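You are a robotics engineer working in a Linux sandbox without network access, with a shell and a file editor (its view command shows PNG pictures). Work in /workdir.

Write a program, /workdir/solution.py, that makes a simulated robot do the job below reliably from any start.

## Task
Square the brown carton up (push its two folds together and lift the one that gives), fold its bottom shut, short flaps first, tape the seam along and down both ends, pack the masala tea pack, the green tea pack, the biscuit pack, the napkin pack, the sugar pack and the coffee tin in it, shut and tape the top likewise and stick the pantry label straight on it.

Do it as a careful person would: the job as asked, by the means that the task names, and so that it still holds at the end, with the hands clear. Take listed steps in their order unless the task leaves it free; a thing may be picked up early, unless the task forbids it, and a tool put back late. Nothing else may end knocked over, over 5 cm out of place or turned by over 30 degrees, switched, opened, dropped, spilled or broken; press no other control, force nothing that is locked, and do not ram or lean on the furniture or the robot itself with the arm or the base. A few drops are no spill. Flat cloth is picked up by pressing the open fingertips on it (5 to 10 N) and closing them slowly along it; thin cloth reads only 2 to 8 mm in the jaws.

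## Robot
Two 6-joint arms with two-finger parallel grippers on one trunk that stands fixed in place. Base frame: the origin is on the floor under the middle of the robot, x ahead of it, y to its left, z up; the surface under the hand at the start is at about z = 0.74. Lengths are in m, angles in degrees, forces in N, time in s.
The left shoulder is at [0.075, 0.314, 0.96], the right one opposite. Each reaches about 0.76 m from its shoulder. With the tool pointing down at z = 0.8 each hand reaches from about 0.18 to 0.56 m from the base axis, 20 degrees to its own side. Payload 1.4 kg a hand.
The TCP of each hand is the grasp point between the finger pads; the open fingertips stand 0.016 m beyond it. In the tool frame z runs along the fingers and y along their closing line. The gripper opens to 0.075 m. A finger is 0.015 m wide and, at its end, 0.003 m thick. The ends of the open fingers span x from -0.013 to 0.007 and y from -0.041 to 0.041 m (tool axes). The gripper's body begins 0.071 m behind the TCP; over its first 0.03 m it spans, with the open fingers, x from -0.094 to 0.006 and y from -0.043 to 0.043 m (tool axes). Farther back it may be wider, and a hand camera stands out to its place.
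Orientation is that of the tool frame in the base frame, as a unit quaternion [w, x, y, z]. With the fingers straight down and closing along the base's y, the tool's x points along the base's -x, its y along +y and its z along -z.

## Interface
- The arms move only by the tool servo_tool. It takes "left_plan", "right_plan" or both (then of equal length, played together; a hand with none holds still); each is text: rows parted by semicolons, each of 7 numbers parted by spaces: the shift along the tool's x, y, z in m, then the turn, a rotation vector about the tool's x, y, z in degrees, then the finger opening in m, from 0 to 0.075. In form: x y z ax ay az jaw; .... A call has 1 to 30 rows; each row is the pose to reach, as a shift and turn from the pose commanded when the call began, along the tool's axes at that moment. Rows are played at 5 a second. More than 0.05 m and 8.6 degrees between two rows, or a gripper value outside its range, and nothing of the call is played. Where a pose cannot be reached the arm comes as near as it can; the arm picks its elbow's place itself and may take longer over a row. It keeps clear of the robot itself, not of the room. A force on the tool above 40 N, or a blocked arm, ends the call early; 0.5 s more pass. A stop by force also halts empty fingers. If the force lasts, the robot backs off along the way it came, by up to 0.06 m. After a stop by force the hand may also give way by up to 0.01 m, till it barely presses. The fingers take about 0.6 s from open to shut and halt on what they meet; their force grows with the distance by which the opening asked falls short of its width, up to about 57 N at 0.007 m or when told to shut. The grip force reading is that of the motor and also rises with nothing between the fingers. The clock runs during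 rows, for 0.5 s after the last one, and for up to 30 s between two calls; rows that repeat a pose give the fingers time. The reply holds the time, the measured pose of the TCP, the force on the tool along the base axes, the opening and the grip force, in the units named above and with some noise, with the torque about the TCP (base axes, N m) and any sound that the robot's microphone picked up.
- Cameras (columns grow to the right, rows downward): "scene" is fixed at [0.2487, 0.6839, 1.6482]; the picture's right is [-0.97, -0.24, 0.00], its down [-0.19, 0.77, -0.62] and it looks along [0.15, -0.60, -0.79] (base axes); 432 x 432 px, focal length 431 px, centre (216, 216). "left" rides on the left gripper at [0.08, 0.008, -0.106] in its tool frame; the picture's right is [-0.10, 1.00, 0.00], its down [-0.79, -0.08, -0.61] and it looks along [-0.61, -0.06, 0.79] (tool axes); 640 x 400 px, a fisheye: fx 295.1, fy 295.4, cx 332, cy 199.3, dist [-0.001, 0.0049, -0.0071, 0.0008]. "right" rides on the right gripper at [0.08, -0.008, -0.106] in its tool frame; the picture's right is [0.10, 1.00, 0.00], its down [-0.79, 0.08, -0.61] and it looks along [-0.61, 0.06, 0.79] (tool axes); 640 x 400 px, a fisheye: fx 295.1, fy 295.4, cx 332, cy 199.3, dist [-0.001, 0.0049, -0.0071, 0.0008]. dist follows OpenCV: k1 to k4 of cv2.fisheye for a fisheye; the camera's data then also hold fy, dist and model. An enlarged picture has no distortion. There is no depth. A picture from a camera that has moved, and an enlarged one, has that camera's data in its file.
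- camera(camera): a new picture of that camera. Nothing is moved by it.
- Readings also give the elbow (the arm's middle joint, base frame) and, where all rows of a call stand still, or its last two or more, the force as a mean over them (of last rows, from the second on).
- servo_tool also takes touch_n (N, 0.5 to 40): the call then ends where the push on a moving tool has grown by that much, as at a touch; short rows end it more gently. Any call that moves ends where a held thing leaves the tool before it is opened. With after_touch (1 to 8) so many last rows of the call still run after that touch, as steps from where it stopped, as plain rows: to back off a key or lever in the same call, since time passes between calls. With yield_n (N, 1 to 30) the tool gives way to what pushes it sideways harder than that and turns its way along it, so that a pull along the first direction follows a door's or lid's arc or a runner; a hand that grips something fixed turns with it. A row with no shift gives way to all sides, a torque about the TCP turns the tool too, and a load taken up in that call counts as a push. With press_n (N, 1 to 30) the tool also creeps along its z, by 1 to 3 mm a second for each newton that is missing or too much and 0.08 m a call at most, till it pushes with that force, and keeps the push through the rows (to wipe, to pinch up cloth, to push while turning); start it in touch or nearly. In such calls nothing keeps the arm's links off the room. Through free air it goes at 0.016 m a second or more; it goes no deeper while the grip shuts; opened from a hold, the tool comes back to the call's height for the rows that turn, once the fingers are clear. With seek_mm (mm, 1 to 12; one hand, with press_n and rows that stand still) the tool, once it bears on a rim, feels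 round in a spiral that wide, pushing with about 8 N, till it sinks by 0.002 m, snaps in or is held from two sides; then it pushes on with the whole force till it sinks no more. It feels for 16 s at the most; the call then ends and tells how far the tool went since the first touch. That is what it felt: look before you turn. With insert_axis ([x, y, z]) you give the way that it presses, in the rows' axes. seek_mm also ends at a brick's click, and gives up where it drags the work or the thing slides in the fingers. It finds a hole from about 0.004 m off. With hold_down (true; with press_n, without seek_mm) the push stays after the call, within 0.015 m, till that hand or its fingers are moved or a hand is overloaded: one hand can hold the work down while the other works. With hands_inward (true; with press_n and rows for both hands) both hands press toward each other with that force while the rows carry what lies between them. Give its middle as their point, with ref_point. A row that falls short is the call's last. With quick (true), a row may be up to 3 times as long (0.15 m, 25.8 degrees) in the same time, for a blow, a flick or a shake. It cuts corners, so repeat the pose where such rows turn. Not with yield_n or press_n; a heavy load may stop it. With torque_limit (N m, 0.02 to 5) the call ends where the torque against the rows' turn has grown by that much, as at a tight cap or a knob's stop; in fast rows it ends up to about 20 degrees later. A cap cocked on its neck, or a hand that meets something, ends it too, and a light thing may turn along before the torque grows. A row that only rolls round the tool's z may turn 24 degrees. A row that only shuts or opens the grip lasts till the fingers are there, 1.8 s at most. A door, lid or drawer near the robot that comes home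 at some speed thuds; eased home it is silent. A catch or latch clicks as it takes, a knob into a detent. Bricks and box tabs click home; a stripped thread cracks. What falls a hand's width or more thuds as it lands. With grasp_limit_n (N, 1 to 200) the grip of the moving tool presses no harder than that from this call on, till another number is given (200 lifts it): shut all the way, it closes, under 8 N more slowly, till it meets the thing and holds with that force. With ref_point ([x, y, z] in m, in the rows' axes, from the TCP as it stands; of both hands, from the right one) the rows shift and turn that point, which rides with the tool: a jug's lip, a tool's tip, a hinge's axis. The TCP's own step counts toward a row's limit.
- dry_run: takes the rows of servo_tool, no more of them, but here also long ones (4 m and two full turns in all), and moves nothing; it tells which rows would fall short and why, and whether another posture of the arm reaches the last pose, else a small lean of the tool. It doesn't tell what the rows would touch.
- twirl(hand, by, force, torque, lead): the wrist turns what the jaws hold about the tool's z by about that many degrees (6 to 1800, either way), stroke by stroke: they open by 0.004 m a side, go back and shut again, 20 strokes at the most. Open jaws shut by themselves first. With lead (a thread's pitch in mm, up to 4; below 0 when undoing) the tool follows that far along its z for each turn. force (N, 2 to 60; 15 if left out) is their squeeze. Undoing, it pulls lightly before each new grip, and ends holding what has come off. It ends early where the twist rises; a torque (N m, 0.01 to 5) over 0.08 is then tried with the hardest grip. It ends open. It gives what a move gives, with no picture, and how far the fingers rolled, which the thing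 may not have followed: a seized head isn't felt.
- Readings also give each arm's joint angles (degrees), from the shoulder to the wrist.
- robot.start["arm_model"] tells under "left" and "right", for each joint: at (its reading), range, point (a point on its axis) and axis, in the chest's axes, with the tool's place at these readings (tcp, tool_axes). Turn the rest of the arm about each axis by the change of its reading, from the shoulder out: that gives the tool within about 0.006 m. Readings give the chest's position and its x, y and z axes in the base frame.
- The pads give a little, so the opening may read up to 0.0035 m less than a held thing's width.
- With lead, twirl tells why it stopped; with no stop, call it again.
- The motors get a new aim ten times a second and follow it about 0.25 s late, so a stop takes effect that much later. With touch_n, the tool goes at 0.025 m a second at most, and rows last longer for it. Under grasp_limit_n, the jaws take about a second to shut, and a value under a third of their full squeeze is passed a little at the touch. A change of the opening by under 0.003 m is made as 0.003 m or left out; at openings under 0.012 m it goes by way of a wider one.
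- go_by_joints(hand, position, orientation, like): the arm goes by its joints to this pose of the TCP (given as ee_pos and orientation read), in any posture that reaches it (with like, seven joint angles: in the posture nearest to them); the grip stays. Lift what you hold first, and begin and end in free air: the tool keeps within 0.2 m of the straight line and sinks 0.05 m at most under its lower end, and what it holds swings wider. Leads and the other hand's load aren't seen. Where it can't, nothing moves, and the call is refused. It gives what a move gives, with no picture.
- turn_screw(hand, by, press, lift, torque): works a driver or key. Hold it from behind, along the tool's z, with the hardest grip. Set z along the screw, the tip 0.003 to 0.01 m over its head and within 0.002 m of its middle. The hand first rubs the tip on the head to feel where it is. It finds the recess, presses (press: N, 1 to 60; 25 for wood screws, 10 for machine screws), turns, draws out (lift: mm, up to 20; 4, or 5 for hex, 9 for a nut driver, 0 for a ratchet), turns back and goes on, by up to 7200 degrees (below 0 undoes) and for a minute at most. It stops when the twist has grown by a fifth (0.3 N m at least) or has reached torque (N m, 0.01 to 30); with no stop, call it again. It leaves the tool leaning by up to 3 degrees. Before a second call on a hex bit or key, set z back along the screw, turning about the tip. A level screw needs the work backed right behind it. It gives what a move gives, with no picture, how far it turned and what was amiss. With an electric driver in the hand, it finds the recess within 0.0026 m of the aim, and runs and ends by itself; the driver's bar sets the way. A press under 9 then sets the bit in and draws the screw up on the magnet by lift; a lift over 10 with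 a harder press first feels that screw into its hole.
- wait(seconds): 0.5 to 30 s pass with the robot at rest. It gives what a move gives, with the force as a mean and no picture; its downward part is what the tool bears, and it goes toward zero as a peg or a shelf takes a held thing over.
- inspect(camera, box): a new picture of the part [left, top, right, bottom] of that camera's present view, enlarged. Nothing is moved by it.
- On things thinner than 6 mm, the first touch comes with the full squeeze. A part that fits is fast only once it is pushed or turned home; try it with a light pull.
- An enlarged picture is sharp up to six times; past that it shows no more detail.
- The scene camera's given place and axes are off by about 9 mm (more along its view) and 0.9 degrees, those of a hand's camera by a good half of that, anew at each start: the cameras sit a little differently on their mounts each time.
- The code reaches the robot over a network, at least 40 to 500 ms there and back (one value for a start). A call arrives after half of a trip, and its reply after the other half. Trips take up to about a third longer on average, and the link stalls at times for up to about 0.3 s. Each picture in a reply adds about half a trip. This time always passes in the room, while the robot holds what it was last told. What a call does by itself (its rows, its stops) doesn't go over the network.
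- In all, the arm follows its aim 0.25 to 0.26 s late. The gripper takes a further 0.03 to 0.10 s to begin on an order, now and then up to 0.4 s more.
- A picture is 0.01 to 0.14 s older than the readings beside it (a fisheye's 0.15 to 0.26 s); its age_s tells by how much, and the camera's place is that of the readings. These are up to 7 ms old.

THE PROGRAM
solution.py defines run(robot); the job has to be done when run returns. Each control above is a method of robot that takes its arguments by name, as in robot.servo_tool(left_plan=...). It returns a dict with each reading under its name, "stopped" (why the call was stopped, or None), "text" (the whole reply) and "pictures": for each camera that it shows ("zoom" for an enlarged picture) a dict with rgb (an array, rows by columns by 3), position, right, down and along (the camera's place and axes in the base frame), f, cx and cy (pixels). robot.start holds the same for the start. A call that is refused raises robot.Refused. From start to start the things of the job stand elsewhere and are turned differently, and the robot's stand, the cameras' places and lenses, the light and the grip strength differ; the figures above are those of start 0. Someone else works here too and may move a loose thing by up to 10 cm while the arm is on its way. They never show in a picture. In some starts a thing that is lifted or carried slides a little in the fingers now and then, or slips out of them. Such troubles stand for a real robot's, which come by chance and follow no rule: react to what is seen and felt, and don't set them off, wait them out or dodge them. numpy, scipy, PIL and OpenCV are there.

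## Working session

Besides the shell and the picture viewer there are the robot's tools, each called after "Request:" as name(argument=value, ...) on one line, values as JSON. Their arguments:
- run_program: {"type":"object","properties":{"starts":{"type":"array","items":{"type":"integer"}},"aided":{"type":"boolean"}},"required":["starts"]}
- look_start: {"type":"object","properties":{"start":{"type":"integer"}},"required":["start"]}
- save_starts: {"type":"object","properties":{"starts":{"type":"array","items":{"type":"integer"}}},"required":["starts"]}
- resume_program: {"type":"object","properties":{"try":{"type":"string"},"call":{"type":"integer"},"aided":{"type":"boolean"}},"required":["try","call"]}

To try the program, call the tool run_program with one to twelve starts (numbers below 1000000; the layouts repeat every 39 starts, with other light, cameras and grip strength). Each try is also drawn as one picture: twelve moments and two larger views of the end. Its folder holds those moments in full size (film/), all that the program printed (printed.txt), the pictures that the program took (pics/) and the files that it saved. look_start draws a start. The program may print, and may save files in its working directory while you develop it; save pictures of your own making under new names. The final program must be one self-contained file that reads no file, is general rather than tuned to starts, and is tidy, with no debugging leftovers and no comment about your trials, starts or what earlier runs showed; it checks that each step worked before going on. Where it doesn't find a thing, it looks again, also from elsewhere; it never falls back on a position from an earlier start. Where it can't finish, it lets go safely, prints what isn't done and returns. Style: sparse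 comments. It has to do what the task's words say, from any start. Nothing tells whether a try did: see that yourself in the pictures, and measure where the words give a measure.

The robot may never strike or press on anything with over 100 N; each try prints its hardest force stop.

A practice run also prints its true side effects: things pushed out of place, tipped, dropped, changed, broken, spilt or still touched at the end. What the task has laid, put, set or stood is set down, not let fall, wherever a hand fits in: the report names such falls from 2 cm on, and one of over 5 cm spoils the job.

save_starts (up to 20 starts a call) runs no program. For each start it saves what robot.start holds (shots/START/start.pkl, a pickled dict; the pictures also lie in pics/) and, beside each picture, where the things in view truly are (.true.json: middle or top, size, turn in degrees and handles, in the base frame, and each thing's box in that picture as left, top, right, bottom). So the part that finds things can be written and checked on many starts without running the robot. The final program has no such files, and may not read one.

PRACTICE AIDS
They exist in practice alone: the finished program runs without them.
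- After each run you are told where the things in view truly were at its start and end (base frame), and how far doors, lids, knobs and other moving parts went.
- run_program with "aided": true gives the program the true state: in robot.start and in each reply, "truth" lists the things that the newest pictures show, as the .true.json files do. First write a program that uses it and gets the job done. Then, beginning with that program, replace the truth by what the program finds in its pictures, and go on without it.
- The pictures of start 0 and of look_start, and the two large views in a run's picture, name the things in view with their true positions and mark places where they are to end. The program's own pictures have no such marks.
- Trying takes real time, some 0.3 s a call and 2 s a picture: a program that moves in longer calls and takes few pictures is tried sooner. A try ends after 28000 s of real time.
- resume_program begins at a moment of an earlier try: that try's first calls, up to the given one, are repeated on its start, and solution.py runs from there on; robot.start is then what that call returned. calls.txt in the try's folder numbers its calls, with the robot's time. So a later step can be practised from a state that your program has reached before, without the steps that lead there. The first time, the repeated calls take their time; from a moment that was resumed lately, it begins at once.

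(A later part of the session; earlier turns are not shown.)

Request:
run_program(starts=[224,225,226,231,233,234,238,243], aided=true)

```text
start 224: the program ran to its end; ended at 535 s after 272 calls; force stops 0; side effects: none; picture: runs/119_start224/film.png
truly, at the start (base frame, m): brown carton middle [0.347, -0.096, 0.742], turned -83.0 degrees; masala tea pack middle [0.314, 0.106, 0.76], turned 92.0 degrees; brown carton inside top [0.303, -0.101, 0.828], turned -83.0 degrees; green tea pack middle [0.288, 0.219, 0.76], turned -120.0 degrees; biscuit pack middle [0.604, -0.139, 0.755], turned 102.0 degrees; napkin pack middle [0.408, 0.18, 0.753], turned 0.0 degrees; sugar pack middle [0.505, 0.168, 0.757], turned -103.0 degrees; coffee tin middle [0.61, 0.04, 0.76], turned -60.0 degrees; pantry label middle [0.633, -0.345, 0.815], turned -90.0 degrees; brown carton back wall middle [0.367, -0.265, 0.752], turned to 178.0 degrees (shut 90.0, open 0.0); brown carton back bottom flap middle [0.274, -0.276, 0.752], turned to 0.0 degrees (shut 90.0, open 0.0); brown carton right wall middle [0.372, -0.305, 0.745], turned to 2.0 degrees (shut 90.0, open 0.0); brown carton back top flap middle [0.461, -0.254, 0.752], turned to 0.0 degrees (shut 90.0, open 0.0); brown carton right bottom flap middle [0.283, -0.315, 0.745], turned to -0.0 degrees (shut 90.0, open 0.0); brown carton front bottom flap middle [0.254, -0.107, 0.742], turned to 0.0 degrees (shut 90.0, open 0.0); brown carton left wall middle [0.343, -0.056, 0.749], turned to 2.0 degrees (shut 90.0, open 0.0)
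truly, at the end (base frame, m): brown carton middle [0.264, -0.028, 0.876], turned -86.0 degrees; masala tea pack middle [0.392, 0.27, 0.76], turned 150.0 degrees; brown carton inside top [0.35, -0.022, 0.921], turned -86.0 degrees; green tea pack middle [0.288, 0.219, 0.76], turned -120.0 degrees; biscuit pack middle [0.249, 0.303, 0.755], turned 60.0 degrees; napkin pack middle [0.499, 0.276, 0.753], turned 90.0 degrees; sugar pack middle [0.505, 0.168, 0.757], turned -103.0 degrees; coffee tin middle [0.61, 0.04, 0.76], turned -60.0 degrees; pantry label middle [0.633, -0.345, 0.815], turned -90.0 degrees; brown carton front bottom flap middle [0.264, -0.028, 0.97], turned to 0.1 degrees (shut 90.0, open 0.0); brown carton right bottom flap middle [0.359, -0.149, 0.966], turned to -0.0 degrees (shut 90.0, open 0.0); brown carton left bottom flap middle [0.342, 0.104, 0.966], turned to 0.0 degrees (shut 90.0, open 0.0); brown carton right wall middle [0.359, -0.149, 0.876], turned to 89.8 degrees (shut 90.0, open 0.0); brown carton back bottom flap middle [0.438, -0.017, 0.97], turned to -0.6 degrees (shut 90.0, open 0.0); brown carton left wall middle [0.342, 0.104, 0.876], turned to 89.8 degrees (shut 90.0, open 0.0); brown carton front top flap middle [0.265, -0.028, 0.783], turned to 1.3 degrees (shut 90.0, open 0.0)
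truly, parts that move: brown carton back wall turns from 90 (shut) to 0 (open) degrees: 178 at the start, 45 to 178 on the way, 90.2 at the end; brown carton back bottom flap turns from 90 (shut) to 0 (open) degrees: 0 at the start, -15 to 0.3 on the way, -0.6 at the end; brown carton right wall turns from 90 (shut) to 0 (open) degrees: 2 at the start, 2 to 135 on the way, 89.8 at the end; brown carton back top flap turns from 90 (shut) to 0 (open) degrees: 0 at the start, 0 to 0 on the way, 0 at the end; brown carton right bottom flap turns from 90 (shut) to 0 (open) degrees: -0 at the start, -0 to -0 on the way, -0 at the end; brown carton front bottom flap turns from 90 (shut) to 0 (open) degrees: 0 at the start, 0 to 0.1 on the way, 0.1 at the end; brown carton left wall turns from 90 (shut) to 0 (open) degrees: 2 at the start, 2 to 104.4 on the way, 89.8 at the end; brown carton right top flap turns from 90 (shut) to 0 (open) degrees: -0 at the start, -0 to -0 on the way, -0 at the end
FAILED bshort TypeError("type numpy.ndarray doesn't define __round__ method")

start 225: the program ran to its end; ended at 614 s after 318 calls; force stops 0; side effects: none; picture: runs/119_start225/film.png
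truly, at the start (base frame, m): brown carton middle [0.441, -0.059, 0.742], turned -91.0 degrees; masala tea pack middle [0.586, 0.258, 0.76], turned 46.0 degrees; brown carton inside top [0.396, -0.058, 0.828], turned -91.0 degrees; green tea pack middle [0.363, 0.173, 0.76], turned 46.0 degrees; biscuit pack middle [0.545, 0.166, 0.755], turned 174.0 degrees; napkin pack middle [0.65, 0.047, 0.753], turned 94.0 degrees; sugar pack middle [0.633, -0.135, 0.757], turned -76.0 degrees; coffee tin middle [0.455, 0.141, 0.76], turned 175.0 degrees; pantry label middle [0.725, -0.297, 0.815], turned -94.0 degrees; brown carton back bottom flap middle [0.344, -0.227, 0.752], turned to 0.0 degrees (shut 90.0, open 0.0); brown carton back wall middle [0.438, -0.229, 0.752], turned to 178.0 degrees (shut 90.0, open 0.0); brown carton right bottom flap middle [0.347, -0.267, 0.745], turned to -0.0 degrees (shut 90.0, open 0.0); brown carton right wall middle [0.437, -0.269, 0.745], turned to 2.0 degrees (shut 90.0, open 0.0); brown carton front bottom flap middle [0.347, -0.057, 0.742], turned to 0.0 degrees (shut 90.0, open 0.0); brown carton back top flap middle [0.532, -0.23, 0.752], turned to 0.0 degrees (shut 90.0, open 0.0); brown carton left bottom flap middle [0.352, -0.017, 0.749], turned to 0.0 degrees (shut 90.0, open 0.0)
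truly, at the end (base frame, m): brown carton middle [0.3, -0.04, 0.876], turned -88.0 degrees; masala tea pack middle [0.586, 0.258, 0.76], turned 46.0 degrees; brown carton inside top [0.387, -0.037, 0.921], turned -88.0 degrees; green tea pack middle [0.37, 0.209, 0.76], turned -1.0 degrees; biscuit pack middle [0.545, 0.166, 0.755], turned 174.0 degrees; napkin pack middle [0.54, 0.336, 0.753], turned -150.0 degrees; sugar pack middle [0.365, 0.288, 0.757], turned 0.0 degrees; coffee tin middle [0.483, 0.249, 0.76], turned -158.0 degrees; pantry label middle [0.725, -0.297, 0.815], turned -94.0 degrees; brown carton front bottom flap middle [0.3, -0.04, 0.97], turned to 0.1 degrees (shut 90.0, open 0.0); brown carton right bottom flap middle [0.39, -0.165, 0.966], turned to 0.0 degrees (shut 90.0, open 0.0); brown carton left bottom flap middle [0.383, 0.089, 0.966], turned to 0.2 degrees (shut 90.0, open 0.0); brown carton right wall middle [0.391, -0.165, 0.876], turned to 89.3 degrees (shut 90.0, open 0.0); brown carton back bottom flap middle [0.473, -0.036, 0.97], turned to 1.4 degrees (shut 90.0, open 0.0); brown carton left wall middle [0.383, 0.089, 0.876], turned to 89.3 degrees (shut 90.0, open 0.0); brown carton front top flap middle [0.301, -0.04, 0.783], turned to 1.4 degrees (shut 90.0, open 0.0)
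truly, parts that move: brown carton back bottom flap turns from 90 (shut) to 0 (open) degrees: 0 at the start, -11.4 to 1.4 on the way, 1.4 at the end; brown carton back wall turns from 90 (shut) to 0 (open) degrees: 178 at the start, 45 to 178 on the way, 90.7 at the end; brown carton right bottom flap turns from 90 (shut) to 0 (open) degrees: -0 at the start, -0 to -0 on the way, 0 at the end; brown carton right wall turns from 90 (shut) to 0 (open) degrees: 2 at the start, 2 to 135 on the way, 89.3 at the end; brown carton front bottom flap turns from 90 (shut) to 0 (open) degrees: 0 at the start, 0 to 0.1 on the way, 0.1 at the end; brown carton back top flap turns from 90 (shut) to 0 (open) degrees: 0 at the start, 0 to 0 on the way, 0 at the end; brown carton left bottom flap turns from 90 (shut) to 0 (open) degrees: 0 at the start, 0 to 0.3 on the way, 0.2 at the end; brown carton left wall turns from 90 (shut) to 0 (open) degrees: 2 at the start, 2 to 105.6 on the way, 89.3 at the end
FAILED bshort TypeError("type numpy.ndarray doesn't define __round__ method")

start 226: the program ran to its end; ended at 411 s after 226 calls; force stops 0; side effects: none; picture: runs/119_start226/film.png
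truly, at the start (base frame, m): brown carton middle [0.392, -0.094, 0.742], turned -77.0 degrees; masala tea pack middle [0.553, 0.2, 0.76], turned -38.0 degrees; brown carton inside top [0.349, -0.104, 0.828], turned -77.0 degrees; green tea pack middle [0.379, 0.141, 0.76], turned -179.0 degrees; biscuit pack middle [0.406, 0.357, 0.755], turned 144.0 degrees; napkin pack middle [0.691, 0.325, 0.753], turned 59.0 degrees; sugar pack middle [0.688, 0.161, 0.757], turned 96.0 degrees; coffee tin middle [0.629, 0.003, 0.76], turned 104.0 degrees; pantry label middle [0.811, -0.294, 0.815], turned -97.0 degrees; brown carton front bottom flap middle [0.301, -0.115, 0.742], turned to 0.0 degrees (shut 90.0, open 0.0); brown carton left bottom flap middle [0.295, -0.075, 0.749], turned to 0.0 degrees (shut 90.0, open 0.0); brown carton left wall middle [0.383, -0.055, 0.749], turned to 2.0 degrees (shut 90.0, open 0.0); brown carton back bottom flap middle [0.339, -0.28, 0.752], turned to 0.0 degrees (shut 90.0, open 0.0); brown carton back wall middle [0.43, -0.259, 0.752], turned to 178.0 degrees (shut 90.0, open 0.0); brown carton left top flap middle [0.471, -0.034, 0.749], turned to 0.0 degrees (shut 90.0, open 0.0); brown carton front top flap middle [0.483, -0.072, 0.742], turned to 0.0 degrees (shut 90.0, open 0.0)
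truly, at the end (base frame, m): brown carton middle [0.281, -0.035, 0.876], turned -87.0 degrees; masala tea pack middle [0.553, 0.2, 0.76], turned -38.0 degrees; green tea pack middle [0.378, 0.214, 0.76], turned -179.0 degrees; biscuit pack middle [0.406, 0.357, 0.755], turned 144.0 degrees; napkin pack middle [0.691, 0.325, 0.753], turned 59.0 degrees; sugar pack middle [0.566, 0.359, 0.757], turned 98.0 degrees; coffee tin middle [0.629, 0.003, 0.76], turned 104.0 degrees; pantry label middle [0.811, -0.294, 0.815], turned -97.0 degrees; brown carton left bottom flap middle [0.362, 0.095, 0.966], turned to -0.0 degrees (shut 90.0, open 0.0); brown carton front bottom flap middle [0.281, -0.035, 0.97], turned to 0.1 degrees (shut 90.0, open 0.0); brown carton right bottom flap middle [0.374, -0.159, 0.966], turned to 0.0 degrees (shut 90.0, open 0.0); brown carton left wall middle [0.362, 0.095, 0.876], turned to 88.7 degrees (shut 90.0, open 0.0); brown carton right wall middle [0.374, -0.159, 0.877], turned to 88.7 degrees (shut 90.0, open 0.0); brown carton back bottom flap middle [0.454, -0.03, 0.97], turned to 0.3 degrees (shut 90.0, open 0.0); brown carton left top flap middle [0.362, 0.094, 0.786], turned to 1.1 degrees (shut 90.0, open 0.0); brown carton back wall middle [0.455, -0.03, 0.877], turned to 91.3 degrees (shut 90.0, open 0.0)
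truly, parts that move: brown carton front bottom flap turns from 90 (shut) to 0 (open) degrees: 0 at the start, 0 to 0.1 on the way, 0.1 at the end; brown carton left bottom flap turns from 90 (shut) to 0 (open) degrees: 0 at the start, 0 to 0 on the way, -0 at the end; brown carton left wall turns from 90 (shut) to 0 (open) degrees: 2 at the start, 2 to 135 on the way, 88.7 at the end; brown carton back bottom flap turns from 90 (shut) to 0 (open) degrees: 0 at the start, -12.5 to 0.3 on the way, 0.3 at the end; brown carton back wall turns from 90 (shut) to 0 (open) degrees: 178 at the start, 45 to 178 on the way, 91.3 at the end; brown carton left top flap turns from 90 (shut) to 0 (open) degrees: 0 at the start, 0 to 4 on the way, 1.1 at the end; brown carton front top flap turns from 90 (shut) to 0 (open) degrees: 0 at the start, 0 to 0.9 on the way, 0.9 at the end; brown carton back top flap turns from 90 (shut) to 0 (open) degrees: 0 at the start, 0 to 0 on the way, 0 at the end
FAILED bshort TypeError("type numpy.ndarray doesn't define __round__ method")

start 231: the program ran to its end; ended at 540 s after 320 calls; force stops 0; side effects: none; picture: runs/119_start231/film.png
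truly, at the start (base frame, m): brown carton middle [0.483, -0.02, 0.742], turned -90.0 degrees; masala tea pack middle [0.356, 0.151, 0.76], turned -5.0 degrees; brown carton inside top [0.438, -0.02, 0.828], turned -90.0 degrees; green tea pack middle [0.492, 0.158, 0.76], turned 175.0 degrees; biscuit pack middle [0.665, -0.056, 0.755], turned -86.0 degrees; napkin pack middle [0.502, 0.371, 0.753], turned 165.0 degrees; sugar pack middle [0.639, 0.348, 0.757], turned 173.0 degrees; coffee tin middle [0.659, 0.264, 0.76], turned 151.0 degrees; pantry label middle [0.733, -0.245, 0.815], turned -90.0 degrees; brown carton back bottom flap middle [0.389, -0.19, 0.752], turned to 0.0 degrees (shut 90.0, open 0.0); brown carton front bottom flap middle [0.389, -0.02, 0.742], turned to 0.0 degrees (shut 90.0, open 0.0); brown carton right bottom flap middle [0.393, -0.23, 0.745], turned to -0.0 degrees (shut 90.0, open 0.0); brown carton left bottom flap middle [0.393, 0.02, 0.749], turned to 0.0 degrees (shut 90.0, open 0.0); brown carton back wall middle [0.483, -0.19, 0.752], turned to 178.0 degrees (shut 90.0, open 0.0); brown carton right wall middle [0.483, -0.23, 0.745], turned to 2.0 degrees (shut 90.0, open 0.0); brown carton left wall middle [0.483, 0.02, 0.749], turned to 2.0 degrees (shut 90.0, open 0.0)
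truly, at the end (base frame, m): brown carton middle [0.308, -0.022, 0.876], turned -89.0 degrees; masala tea pack middle [0.378, 0.241, 0.76], turned 1.0 degrees; brown carton inside top [0.394, -0.021, 0.921], turned -89.0 degrees; green tea pack middle [0.526, 0.182, 0.76], turned 121.0 degrees; biscuit pack middle [0.377, 0.3, 0.755], turned 1.0 degrees; napkin pack middle [0.502, 0.371, 0.753], turned 165.0 degrees; sugar pack middle [0.639, 0.348, 0.757], turned 173.0 degrees; coffee tin middle [0.659, 0.264, 0.76], turned 151.0 degrees; pantry label middle [0.733, -0.245, 0.815], turned -90.0 degrees; brown carton left bottom flap middle [0.393, 0.103, 0.966], turned to 0.2 degrees (shut 90.0, open 0.0); brown carton right bottom flap middle [0.396, -0.151, 0.966], turned to -0.1 degrees (shut 90.0, open 0.0); brown carton front bottom flap middle [0.308, -0.022, 0.97], turned to 0.1 degrees (shut 90.0, open 0.0); brown carton left wall middle [0.393, 0.103, 0.876], turned to 87.9 degrees (shut 90.0, open 0.0); brown carton right wall middle [0.397, -0.151, 0.876], turned to 87.9 degrees (shut 90.0, open 0.0); brown carton back bottom flap middle [0.48, -0.025, 0.97], turned to 1.3 degrees (shut 90.0, open 0.0); brown carton left top flap middle [0.393, 0.102, 0.787], turned to 1.1 degrees (shut 90.0, open 0.0)
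truly, parts that move: brown carton back bottom flap turns from 90 (shut) to 0 (open) degrees: 0 at the start, -13.1 to 1.3 on the way, 1.3 at the end; brown carton front bottom flap turns from 90 (shut) to 0 (open) degrees: 0 at the start, 0 to 0.1 on the way, 0.1 at the end; brown carton right bottom flap turns from 90 (shut) to 0 (open) degrees: -0 at the start, -0.1 to -0 on the way, -0.1 at the end; brown carton left bottom flap turns from 90 (shut) to 0 (open) degrees: 0 at the start, 0 to 0.4 on the way, 0.2 at the end; brown carton back wall turns from 90 (shut) to 0 (open) degrees: 178 at the start, 45 to 178 on the way, 92.1 at the end; brown carton right wall turns from 90 (shut) to 0 (open) degrees: 2 at the start, 2 to 135 on the way, 87.9 at the end; brown carton left wall turns from 90 (shut) to 0 (open) degrees: 2 at the start, 2 to 107.7 on the way, 87.9 at the end; brown carton left top flap turns from 90 (shut) to 0 (open) degrees: 0 at the start, 0 to 5.4 on the way, 1.1 at the end
FAILED bshort TypeError("type numpy.ndarray doesn't define __round__ method")

start 233: the program ran to its end; ended at 510 s after 292 calls; force stops 0; side effects: none; picture: runs/119_start233/film.png
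truly, at the start (base frame, m): brown carton middle [0.41, -0.084, 0.742], turned -95.0 degrees; masala tea pack middle [0.405, 0.176, 0.76], turned -128.0 degrees; brown carton inside top [0.365, -0.08, 0.828], turned -95.0 degrees; green tea pack middle [0.637, 0.174, 0.76], turned 19.0 degrees; biscuit pack middle [0.631, -0.157, 0.755], turned 80.0 degrees; napkin pack middle [0.307, 0.144, 0.753], turned 86.0 degrees; sugar pack middle [0.537, 0.248, 0.757], turned -176.0 degrees; coffee tin middle [0.516, 0.138, 0.76], turned 142.0 degrees; pantry label middle [0.672, -0.323, 0.815], turned -69.0 degrees; brown carton front bottom flap middle [0.316, -0.075, 0.742], turned to 0.0 degrees (shut 90.0, open 0.0); brown carton back bottom flap middle [0.301, -0.245, 0.752], turned to 0.0 degrees (shut 90.0, open 0.0); brown carton left bottom flap middle [0.324, -0.036, 0.749], turned to 0.0 degrees (shut 90.0, open 0.0); brown carton back wall middle [0.394, -0.253, 0.752], turned to 178.0 degrees (shut 90.0, open 0.0); brown carton left wall middle [0.413, -0.044, 0.749], turned to 2.0 degrees (shut 90.0, open 0.0); brown carton right bottom flap middle [0.301, -0.285, 0.745], turned to -0.0 degrees (shut 90.0, open 0.0); brown carton right wall middle [0.391, -0.293, 0.745], turned to 2.0 degrees (shut 90.0, open 0.0)
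truly, at the end (base frame, m): brown carton middle [0.267, -0.031, 0.876], turned -89.0 degrees; masala tea pack middle [0.413, 0.206, 0.76], turned 179.0 degrees; brown carton inside top [0.354, -0.029, 0.921], turned -89.0 degrees; green tea pack middle [0.637, 0.174, 0.76], turned 19.0 degrees; biscuit pack middle [0.423, 0.284, 0.755], turned 178.0 degrees; napkin pack middle [0.301, 0.226, 0.753], turned -121.0 degrees; sugar pack middle [0.537, 0.248, 0.757], turned -176.0 degrees; coffee tin middle [0.526, 0.153, 0.76], turned 138.0 degrees; pantry label middle [0.672, -0.323, 0.815], turned -69.0 degrees; brown carton right bottom flap middle [0.357, -0.157, 0.966], turned to 0.0 degrees (shut 90.0, open 0.0); brown carton right wall middle [0.357, -0.157, 0.876], turned to 89.3 degrees (shut 90.0, open 0.0); brown carton left bottom flap middle [0.351, 0.097, 0.966], turned to 0.1 degrees (shut 90.0, open 0.0); brown carton front bottom flap middle [0.267, -0.031, 0.97], turned to 0.1 degrees (shut 90.0, open 0.0); brown carton right top flap middle [0.357, -0.157, 0.787], turned to 0.0 degrees (shut 90.0, open 0.0); brown carton back bottom flap middle [0.44, -0.029, 0.97], turned to 1.5 degrees (shut 90.0, open 0.0); brown carton left wall middle [0.351, 0.097, 0.876], turned to 89.3 degrees (shut 90.0, open 0.0)
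truly, parts that move: brown carton front bottom flap turns from 90 (shut) to 0 (open) degrees: 0 at the start, 0 to 0.1 on the way, 0.1 at the end; brown carton back bottom flap turns from 90 (shut) to 0 (open) degrees: 0 at the start, -13.3 to 1.5 on the way, 1.5 at the end; brown carton left bottom flap turns from 90 (shut) to 0 (open) degrees: 0 at the start, 0 to 0.1 on the way, 0.1 at the end; brown carton back wall turns from 90 (shut) to 0 (open) degrees: 178 at the start, 45 to 178 on the way, 90.7 at the end; brown carton left wall turns from 90 (shut) to 0 (open) degrees: 2 at the start, 2 to 104.1 on the way, 89.3 at the end; brown carton right bottom flap turns from 90 (shut) to 0 (open) degrees: -0 at the start, -0 to -0 on the way, 0 at the end; brown carton right wall turns from 90 (shut) to 0 (open) degrees: 2 at the start, 2 to 135 on the way, 89.3 at the end; brown carton right top flap turns from 90 (shut) to 0 (open) degrees: -0 at the start, -0 to -0 on the way, 0 at the end
FAILED bshort TypeError("type numpy.ndarray doesn't define __round__ method")

start 234: the program ran to its end; ended at 430 s after 242 calls; force stops 0; side effects: none; picture: runs/119_start234/film.png
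truly, at the start (base frame, m): brown carton middle [0.363, -0.033, 0.742], turned -75.0 degrees; masala tea pack middle [0.302, 0.194, 0.76], turned -112.0 degrees; brown carton inside top [0.32, -0.045, 0.828], turned -75.0 degrees; green tea pack middle [0.532, 0.359, 0.76], turned -1.0 degrees; biscuit pack middle [0.609, 0.273, 0.755], turned -144.0 degrees; napkin pack middle [0.406, 0.368, 0.753], turned 167.0 degrees; sugar pack middle [0.639, 0.045, 0.757], turned -67.0 degrees; coffee tin middle [0.478, 0.175, 0.76], turned 41.0 degrees; pantry label middle [0.68, -0.28, 0.815], turned -96.0 degrees; brown carton front bottom flap middle [0.272, -0.058, 0.742], turned to 0.0 degrees (shut 90.0, open 0.0); brown carton left bottom flap middle [0.266, -0.018, 0.749], turned to 0.0 degrees (shut 90.0, open 0.0); brown carton left wall middle [0.353, 0.005, 0.749], turned to 2.0 degrees (shut 90.0, open 0.0); brown carton back bottom flap middle [0.316, -0.222, 0.752], turned to 0.0 degrees (shut 90.0, open 0.0); brown carton back wall middle [0.407, -0.197, 0.752], turned to 178.0 degrees (shut 90.0, open 0.0); brown carton front top flap middle [0.454, -0.009, 0.742], turned to 0.0 degrees (shut 90.0, open 0.0); brown carton left top flap middle [0.439, 0.029, 0.749], turned to 0.0 degrees (shut 90.0, open 0.0)
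truly, at the end (base frame, m): brown carton middle [0.266, -0.025, 0.876], turned -89.0 degrees; masala tea pack middle [0.31, 0.267, 0.76], turned -151.0 degrees; green tea pack middle [0.532, 0.359, 0.76], turned -1.0 degrees; biscuit pack middle [0.609, 0.273, 0.755], turned -144.0 degrees; napkin pack middle [0.406, 0.368, 0.753], turned 167.0 degrees; sugar pack middle [0.604, 0.117, 0.757], turned -59.0 degrees; coffee tin middle [0.481, 0.22, 0.76], turned 40.0 degrees; pantry label middle [0.68, -0.28, 0.815], turned -96.0 degrees; brown carton left bottom flap middle [0.351, 0.097, 0.966], turned to 0.0 degrees (shut 90.0, open 0.0); brown carton right bottom flap middle [0.354, -0.156, 0.966], turned to -0.0 degrees (shut 90.0, open 0.0); brown carton front bottom flap middle [0.266, -0.025, 0.97], turned to 0.1 degrees (shut 90.0, open 0.0); brown carton left wall middle [0.351, 0.097, 0.876], turned to 86.6 degrees (shut 90.0, open 0.0); brown carton right wall middle [0.354, -0.156, 0.876], turned to 86.6 degrees (shut 90.0, open 0.0); brown carton back bottom flap middle [0.438, -0.033, 0.97], turned to 1.4 degrees (shut 90.0, open 0.0); brown carton left top flap middle [0.351, 0.097, 0.787], turned to 1.3 degrees (shut 90.0, open 0.0); brown carton right top flap middle [0.354, -0.156, 0.787], turned to 0.0 degrees (shut 90.0, open 0.0)
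truly, parts that move: brown carton front bottom flap turns from 90 (shut) to 0 (open) degrees: 0 at the start, 0 to 0.1 on the way, 0.1 at the end; brown carton left bottom flap turns from 90 (shut) to 0 (open) degrees: 0 at the start, 0 to 0 on the way, 0 at the end; brown carton left wall turns from 90 (shut) to 0 (open) degrees: 2 at the start, 2 to 135 on the way, 86.6 at the end; brown carton back bottom flap turns from 90 (shut) to 0 (open) degrees: 0 at the start, -12.2 to 1.6 on the way, 1.4 at the end; brown carton back wall turns from 90 (shut) to 0 (open) degrees: 178 at the start, 45 to 178 on the way, 93.4 at the end; brown carton front top flap turns from 90 (shut) to 0 (open) degrees: 0 at the start, 0 to 0 on the way, 0 at the end; brown carton left top flap turns from 90 (shut) to 0 (open) degrees: 0 at the start, 0 to 2 on the way, 1.3 at the end; brown carton back top flap turns from 90 (shut) to 0 (open) degrees: 0 at the start, 0 to 0 on the way, 0 at the end
FAILED bshort TypeError("type numpy.ndarray doesn't define __round__ method")

start 238: the program ran to its end; ended at 1746 s after 1174 calls; force stops 0; side effects: none; picture: runs/119_start238/film.png
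truly, at the start (base frame, m): brown carton middle [0.42, -0.099, 0.742], turned -70.0 degrees; masala tea pack middle [0.657, -0.043, 0.76], turned -82.0 degrees; brown carton inside top [0.378, -0.114, 0.828], turned -70.0 degrees; green tea pack middle [0.527, 0.278, 0.76], turned -101.0 degrees; biscuit pack middle [0.684, 0.202, 0.755], turned -77.0 degrees; napkin pack middle [0.399, 0.156, 0.753], turned 115.0 degrees; sugar pack middle [0.583, 0.088, 0.757], turned -120.0 degrees; coffee tin middle [0.419, 0.261, 0.76], turned 1.0 degrees; pantry label middle [0.799, -0.334, 0.815], turned -98.0 degrees; brown carton left bottom flap middle [0.321, -0.092, 0.749], turned to 0.0 degrees (shut 90.0, open 0.0); brown carton front bottom flap middle [0.332, -0.131, 0.742], turned to 0.0 degrees (shut 90.0, open 0.0); brown carton left wall middle [0.406, -0.061, 0.749], turned to 2.0 degrees (shut 90.0, open 0.0); brown carton back bottom flap middle [0.39, -0.291, 0.752], turned to 0.0 degrees (shut 90.0, open 0.0); brown carton back wall middle [0.479, -0.258, 0.752], turned to 178.0 degrees (shut 90.0, open 0.0); fuse carrier middle [0.393, 0.7, 0.765], turned 180.0 degrees; parts board middle [0.393, 0.7, 0.757], turned -90.0 degrees
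truly, at the end (base frame, m): brown carton middle [0.38, -0.054, 0.742], turned -91.0 degrees; masala tea pack middle [0.424, 0.155, 0.76], turned 74.0 degrees; brown carton inside top [0.335, -0.054, 0.828], turned -91.0 degrees; green tea pack middle [0.527, 0.278, 0.76], turned -101.0 degrees; biscuit pack middle [0.61, 0.269, 0.755], turned -77.0 degrees; napkin pack middle [0.368, 0.333, 0.753], turned -150.0 degrees; sugar pack middle [0.558, 0.161, 0.757], turned 0.0 degrees; coffee tin middle [0.419, 0.261, 0.76], turned 1.0 degrees; pantry label middle [0.799, -0.334, 0.815], turned -98.0 degrees; brown carton left wall middle [0.38, -0.014, 0.749], turned to 2.0 degrees (shut 90.0, open 0.0); brown carton left top flap middle [0.47, -0.015, 0.749], turned to 0.0 degrees (shut 90.0, open 0.0); brown carton left bottom flap middle [0.29, -0.013, 0.748], turned to 0.3 degrees (shut 90.0, open 0.0); brown carton front top flap middle [0.474, -0.055, 0.742], turned to 0.0 degrees (shut 90.0, open 0.0); brown carton front bottom flap middle [0.286, -0.053, 0.742], turned to -0.0 degrees (shut 90.0, open 0.0); brown carton right bottom flap middle [0.288, -0.263, 0.745], turned to -0.0 degrees (shut 90.0, open 0.0); brown carton right wall middle [0.377, -0.265, 0.745], turned to 2.0 degrees (shut 90.0, open 0.0)
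truly, parts that move: brown carton left bottom flap turns from 90 (shut) to 0 (open) degrees: 0 at the start, 0 to 0.3 on the way, 0.3 at the end; brown carton front bottom flap turns from 90 (shut) to 0 (open) degrees: 0 at the start, 0 to 0.1 on the way, -0 at the end; brown carton left wall turns from 90 (shut) to 0 (open) degrees: 2 at the start, 2 to 2 on the way, 2 at the end; brown carton back bottom flap turns from 90 (shut) to 0 (open) degrees: 0 at the start, 0 to 0 on the way, 0 at the end; brown carton back wall turns from 90 (shut) to 0 (open) degrees: 178 at the start, 178 to 178 on the way, 178 at the end; brown carton left top flap turns from 90 (shut) to 0 (open) degrees: 0 at the start, 0 to 0 on the way, 0 at the end; brown carton back top flap turns from 90 (shut) to 0 (open) degrees: 0 at the start, 0 to 0 on the way, 0 at the end; brown carton front top flap turns from 90 (shut) to 0 (open) degrees: 0 at the start, 0 to 0 on the way, 0 at the end
solution.py:2840: RuntimeWarning: Mean of empty slice.
  A,B=np.array(A),np.array(B); R=Rotation.align_vectors(B-B.mean(0),A-A.mean(0))[0].as_matrix()
  ret = ret.dtype.type(ret / rcount)
FAILED room Failed('no room could be made for the carton')

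start 243: the program ran to its end; ended at 457 s after 230 calls; force stops 0; side effects: none; picture: runs/119_start243/film.png
truly, at the start (base frame, m): brown carton middle [0.267, -0.063, 0.742], turned -86.0 degrees; masala tea pack middle [0.397, 0.137, 0.76], turned -7.0 degrees; brown carton inside top [0.223, -0.067, 0.828], turned -86.0 degrees; green tea pack middle [0.26, 0.286, 0.76], turned 85.0 degrees; biscuit pack middle [0.516, 0.257, 0.755], turned -78.0 degrees; napkin pack middle [0.491, 0.026, 0.753], turned 175.0 degrees; sugar pack middle [0.391, 0.209, 0.757], turned -176.0 degrees; coffee tin middle [0.527, -0.095, 0.76], turned -60.0 degrees; pantry label middle [0.534, -0.308, 0.815], turned -85.0 degrees; brown carton back top flap middle [0.374, -0.226, 0.752], turned to 0.0 degrees (shut 90.0, open 0.0); brown carton back wall middle [0.28, -0.233, 0.752], turned to 178.0 degrees (shut 90.0, open 0.0); brown carton front top flap middle [0.361, -0.056, 0.742], turned to 0.0 degrees (shut 90.0, open 0.0); brown carton left top flap middle [0.354, -0.017, 0.749], turned to 0.0 degrees (shut 90.0, open 0.0); brown carton back bottom flap middle [0.187, -0.24, 0.752], turned to 0.0 degrees (shut 90.0, open 0.0); brown carton left wall middle [0.264, -0.023, 0.749], turned to 2.0 degrees (shut 90.0, open 0.0); label feeder middle [0.56, -0.306, 0.777], turned -85.0 degrees
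truly, at the end (base frame, m): brown carton middle [0.278, -0.021, 0.876], turned -97.0 degrees; masala tea pack middle [0.359, 0.366, 0.76], turned 31.0 degrees; brown carton inside top [0.364, -0.031, 0.921], turned -97.0 degrees; green tea pack middle [0.26, 0.286, 0.76], turned 85.0 degrees; biscuit pack middle [0.516, 0.257, 0.755], turned -78.0 degrees; napkin pack middle [0.409, 0.297, 0.753], turned -149.0 degrees; sugar pack middle [0.391, 0.209, 0.757], turned -176.0 degrees; coffee tin middle [0.52, 0.368, 0.76], turned -6.0 degrees; pantry label middle [0.534, -0.308, 0.815], turned -85.0 degrees; brown carton right bottom flap middle [0.35, -0.157, 0.966], turned to 0.0 degrees (shut 90.0, open 0.0); brown carton front bottom flap middle [0.278, -0.021, 0.97], turned to 0.0 degrees (shut 90.0, open 0.0); brown carton right wall middle [0.35, -0.157, 0.876], turned to 90.0 degrees (shut 90.0, open 0.0); brown carton left bottom flap middle [0.379, 0.095, 0.966], turned to -0.0 degrees (shut 90.0, open 0.0); brown carton back bottom flap middle [0.45, -0.04, 0.97], turned to 0.9 degrees (shut 90.0, open 0.0); brown carton left wall middle [0.379, 0.095, 0.876], turned to 90.0 degrees (shut 90.0, open 0.0); brown carton right top flap middle [0.35, -0.157, 0.787], turned to -0.0 degrees (shut 90.0, open 0.0)
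truly, parts that move: brown carton back top flap turns from 90 (shut) to 0 (open) degrees: 0 at the start, 0 to 0.4 on the way, 0.4 at the end; brown carton back wall turns from 90 (shut) to 0 (open) degrees: 178 at the start, 45 to 178 on the way, 90 at the end; brown carton front top flap turns from 90 (shut) to 0 (open) degrees: 0 at the start, 0 to 0.1 on the way, 0.1 at the end; brown carton left top flap turns from 90 (shut) to 0 (open) degrees: 0 at the start, 0 to 0.8 on the way, 0.7 at the end; brown carton back bottom flap turns from 90 (shut) to 0 (open) degrees: 0 at the start, -12.8 to 0.9 on the way, 0.9 at the end; brown carton left wall turns from 90 (shut) to 0 (open) degrees: 2 at the start, 2 to 135 on the way, 90 at the end; brown carton left bottom flap turns from 90 (shut) to 0 (open) degrees: 0 at the start, 0 to 0 on the way, -0 at the end; brown carton front bottom flap turns from 90 (shut) to 0 (open) degrees: 0 at the start, 0 to 0 on the way, 0 at the end
FAILED bshort TypeError("type numpy.ndarray doesn't define __round__ method")
```

```bash
cd /workdir; tail -4 runs/119_start224/log.txt | cut -c1-400; grep -h "lean " runs/119_*/log.txt | cut -c1-120; cut -c1-170 runs/119_start238/log.txt | head -90; diff -r src /tmp/src_before_square | grep -c .
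```

```text
  down l F[7, -5, 4] w0.0031 M [0.35, -0.022, 0.876] rv [-3, 90, 3] th 90  
t532 c271 see_carton q0.86 at [0.354, -0.028, 0.876] yaw 4.6 err [3, -6, 0] 0.8 skew -2.5/-0.2 [0, 0, 0, 0]  
[stands call 272 t=535 real 374]
[('fold_bottom_short', "fold_pair(rig, scene, {'left': ('left', DOUBLED), 'right': ("), ('fold_pair', 'crease_flap(rig, scene, jobs[hand][0], hand)'), ('crease_flap', "print('fold', side, round(_), Pose(hinge, R), round(slope))")] TypeError("type numpy.ndarray doesn't define __round__ method")
  lean -35 miss -1.3 y -276.8 left [140.8   2. ] l F[-2, 1, 4] w0.0 r F[1, -4, 0] w0.075 M [0.363, -0.121, 0.747] rv [0,
  lean -35 miss -0.9 y -278.5 left [141.2   1.3] l F[-2, 2, 5] w0.0 r F[1, -5, -1] w0.0749 M [0.375, -0.129, 0.747] rv [
  lean -35 miss -2.7 y -277.1 left [138.9   1.9] l F[-1, 1, 5] w0.0 r F[3, -6, -2] w0.0749 M [0.382, -0.135, 0.747] rv [
  lean -35 miss 1.4 y -277.1 left [138.9   1.9] l F[0, 2, 4] w0.0 r F[1, -6, -1] w0.0749 M [0.384, -0.135, 0.747] rv [0,
  lean -29 miss -0.5 y -276.0 left [145.    1.8] l F[-1, 1, 5] w0.0002 r F[3, -4, 0] w0.075 M [0.377, -0.063, 0.747] rv 
  lean -29 miss 0.3 y -281.6 left [140.1   2. ] l F[-1, 1, 4] w0.0 r F[-1, -4, 0] w0.0749 M [0.371, -0.133, 0.747] rv [0
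  lean -29 miss -1.0 y -277.6 left [140.4   1.6] l F[-2, 1, 6] w0.0 r F[0, -5, 0] w0.0749 M [0.36, -0.024, 0.747] rv [0,
  lean -35 miss -0.6 y -277.4 left [140.4   2.4] l F[-1, 1, 4] w0.0 r F[-2, -5, 1] w0.075 M [0.367, -0.118, 0.747] rv [0
label [-2, -3] 0.6 | gun [3, -4] -1.1 | sheet [2, -7] 0.7 | mas [3, -4] 1.2 | gre [1, -4] -0.7 | bis [0, -4] 0.4 | cof [2, -4] -0.0 | sug [-1, -5] -0.1 | nap [-1, -3] 0.9
[stock call 102 t=165 real 121]
label [-2, -3] 0.6 | gun [3, -4] -1.1 | sheet [2, -7] 0.7 | mas [3, -4] 1.2 | gre [1, -4] -0.7 | bis [0, -4] 0.4 | cof [2, -4] -0.0 | sug [-1, -5] -0.1 | nap [-1, -3] 0.9
t191 c118 undisturbed True 
t200 c122 see_sheet [0.423, -0.11] 20 err [3, -11] -0.2 
t232 c143 see_sheet [0.368, -0.064] 4 err [-7, -7] 0.7 
t258 c163 see_sheet [0.377, -0.063] -1 err [-4, -8] 0.2 
look_for napkin pack 0.8976207 0.65335506
t296 c183 see_good nap False err [-1, -5] 0.0 
t296 c183 pick nap left (0, 0.0, 0) False w 0.0751 inhand [215, -165, 305] believed None 
t302 c185 see_good nap True err [-1, -5] 0.0 
t311 c190 pick nap left (0, 0.0, 0) True w 0.0435 inhand [-1, 0, 11] believed [-5, 0, 10] 
t323 c196 put nap True [0.37, 0.33, 0.753] err [2, -3] 0.0 
t332 c199 see_good sug True err [0, -3] 0.7 
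t341 c204 pick sug left (10, 0.0, 12) True w 0.0435 inhand [-1, -5, 17] believed [-4, 0, 12] 
t352 c209 put sug True [0.56, 0.16, 0.757] err [2, -1] 0.0 
t356 c211 see_good bis True err [-2, -2] 0.5 
t374 c221 see_good bis True err [-1, -3] -0.3 
t374 c221 drag bis left err [0, 3] 0.4 
t384 c224 see_good mas True err [-4, -3] -0.7 
t400 c234 see_good mas True err [-1, -4] 0.0 
t400 c234 drag mas right err [-7, -8] 1.2 
t404 c236 see_good mas True err [3, -2] 1.4 
t404 c236 pick mas right (0, 0.0, 0) False w 0.0748 inhand [-1, 3, 78] believed None 
t406 c238 see_good mas True err [2, -4] 0.2 
t416 c243 pick mas right (0, 0.0, 12) True w 0.0469 inhand [2, -4, 26] believed [-3, 0, 15] 
t431 c249 put mas True [0.32, 0.0, 0.771] err [-2, -1] 0.0 
t441 c252 see_good mas True err [2, -4] -0.1 
t459 c262 see_good mas True err [-8, 3] 2.4 
t459 c262 drag mas left err [9, 2] 0.0 
t461 c264 see_good mas True err [-15, 5] -4.7 
t479 c276 see_good mas True err [-12, -1] -0.4 
t479 c276 drag mas left err [-21, -2] 4.4 
t481 c278 see_good mas True err [-12, -1] 0.2 
t498 c290 see_good mas True err [-9, -3] 0.1 
t498 c290 drag mas left err [-15, -6] 1.6 
t500 c292 see_good mas True err [-12, -2] 1.1 
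t517 c304 see_good mas True err [-13, -1] 1.7 
t517 c304 drag mas left err [-14, -4] 1.1 
t519 c306 see_good mas True err [-16, -2] 7.1 
t536 c318 see_good mas True err [-13, -1] -0.5 
t536 c318 drag mas left err [-21, -10] 4.7 
t538 c320 see_good mas True err [-17, 5] 2.8 
t555 c332 see_good mas False err [-8, 0] 10.9 
t555 c332 drag mas left err [-13, -9] 2.5 
t557 c334 see_good mas True err [-10, 0] 1.4 
t574 c345 see_good mas True err [-11, 1] 3.8 
t574 c345 drag mas left err [-11, -3] 11.9 
t575 c347 see_good mas True err [-8, 2] -12.4 
t592 c358 see_good mas True err [-10, 4] 0.9 
t592 c358 drag mas left err [-12, -13] 1.8 
t593 c360 see_good mas True err [-10, 2] 1.0 
t610 c372 see_good mas False err [-10, 4] -8.8 
t610 c372 drag mas left err [-40, -4] -0.1 
t613 c374 see_good mas True err [-11, 1] -0.3 
t630 c386 see_good mas True err [-10, 6] -0.3 
t630 c386 drag mas left err [-10, -2] -6.8 
t632 c388 see_good mas True err [-9, 5] -1.8 
t649 c400 see_good mas False err [-9, -2] -1.5 
t649 c400 drag mas left err [-42, -5] 0.7 
t651 c402 see_good mas True err [-10, 4] -2.0 
t669 c414 see_good mas True err [-7, -1] -1.1 
t669 c414 drag mas left err [-9, -6] 2.5 
t671 c417 see_good mas True err [-7, 1] -1.1 
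t688 c427 see_good mas False err [-6, -2] 5.6 
t688 c427 drag mas left err [-37, 5] -1.1 
t689 c429 see_good mas True err [-8, -2] -0.9 
t706 c440 see_good mas True err [-5, 0] -6.1 
t706 c440 drag mas left err [-10, -1] 5.6 
t708 c443 see_good mas True err [-7, 2] -1.2 
t724 c453 see_good mas True err [-16, 4] 4.9 
t724 c453 drag mas left err [-9, -6] -3.1 
t726 c455 see_good mas True err [-12, 2] -19.8 
t744 c467 see_good mas True err [-14, -2] 0.9 
t744 c467 drag mas left err [-26, 2] 2.9 
t745 c469 see_good mas True err [-16, -3] -0.0 
t763 c481 see_good mas True err [-9, 4] -6.9 
t763 c481 drag mas left err [-17, -7] 1.9 
Trying again to make room: no room could be made for the carton.
label [-2, -3] 0.6 | gun [3, -4] -1.1 | sheet [-3, -8] -0.1 | mas [-9, 4] -6.9 | gre [1, -4] -0.7 | bis [-1, -3] -0.3 | cof [2, -4] -0.0 | sug [2, -1] 0.0 | nap [2, -3] 0
t792 c498 undisturbed True 
t800 c502 see_sheet [0.38, -0.062] -1 err [0, -8] -0.3 
t807 c505 see_good mas True err [-9, 4] -14.4 
t824 c517 see_good mas True err [-10, -3] -1.7 
t824 c517 drag mas left err [-9, -4] -6.9 
t826 c519 see_good mas True err [-8, 0] -10.1 
t842 c530 see_good mas True err [-7, 1] -10.2 
t842 c530 drag mas left err [-7, 0] -0.7 
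t844 c532 see_good mas True err [-7, 1] -8.5 
t860 c543 see_good mas True err [-41, 10] 2.9 
68
```

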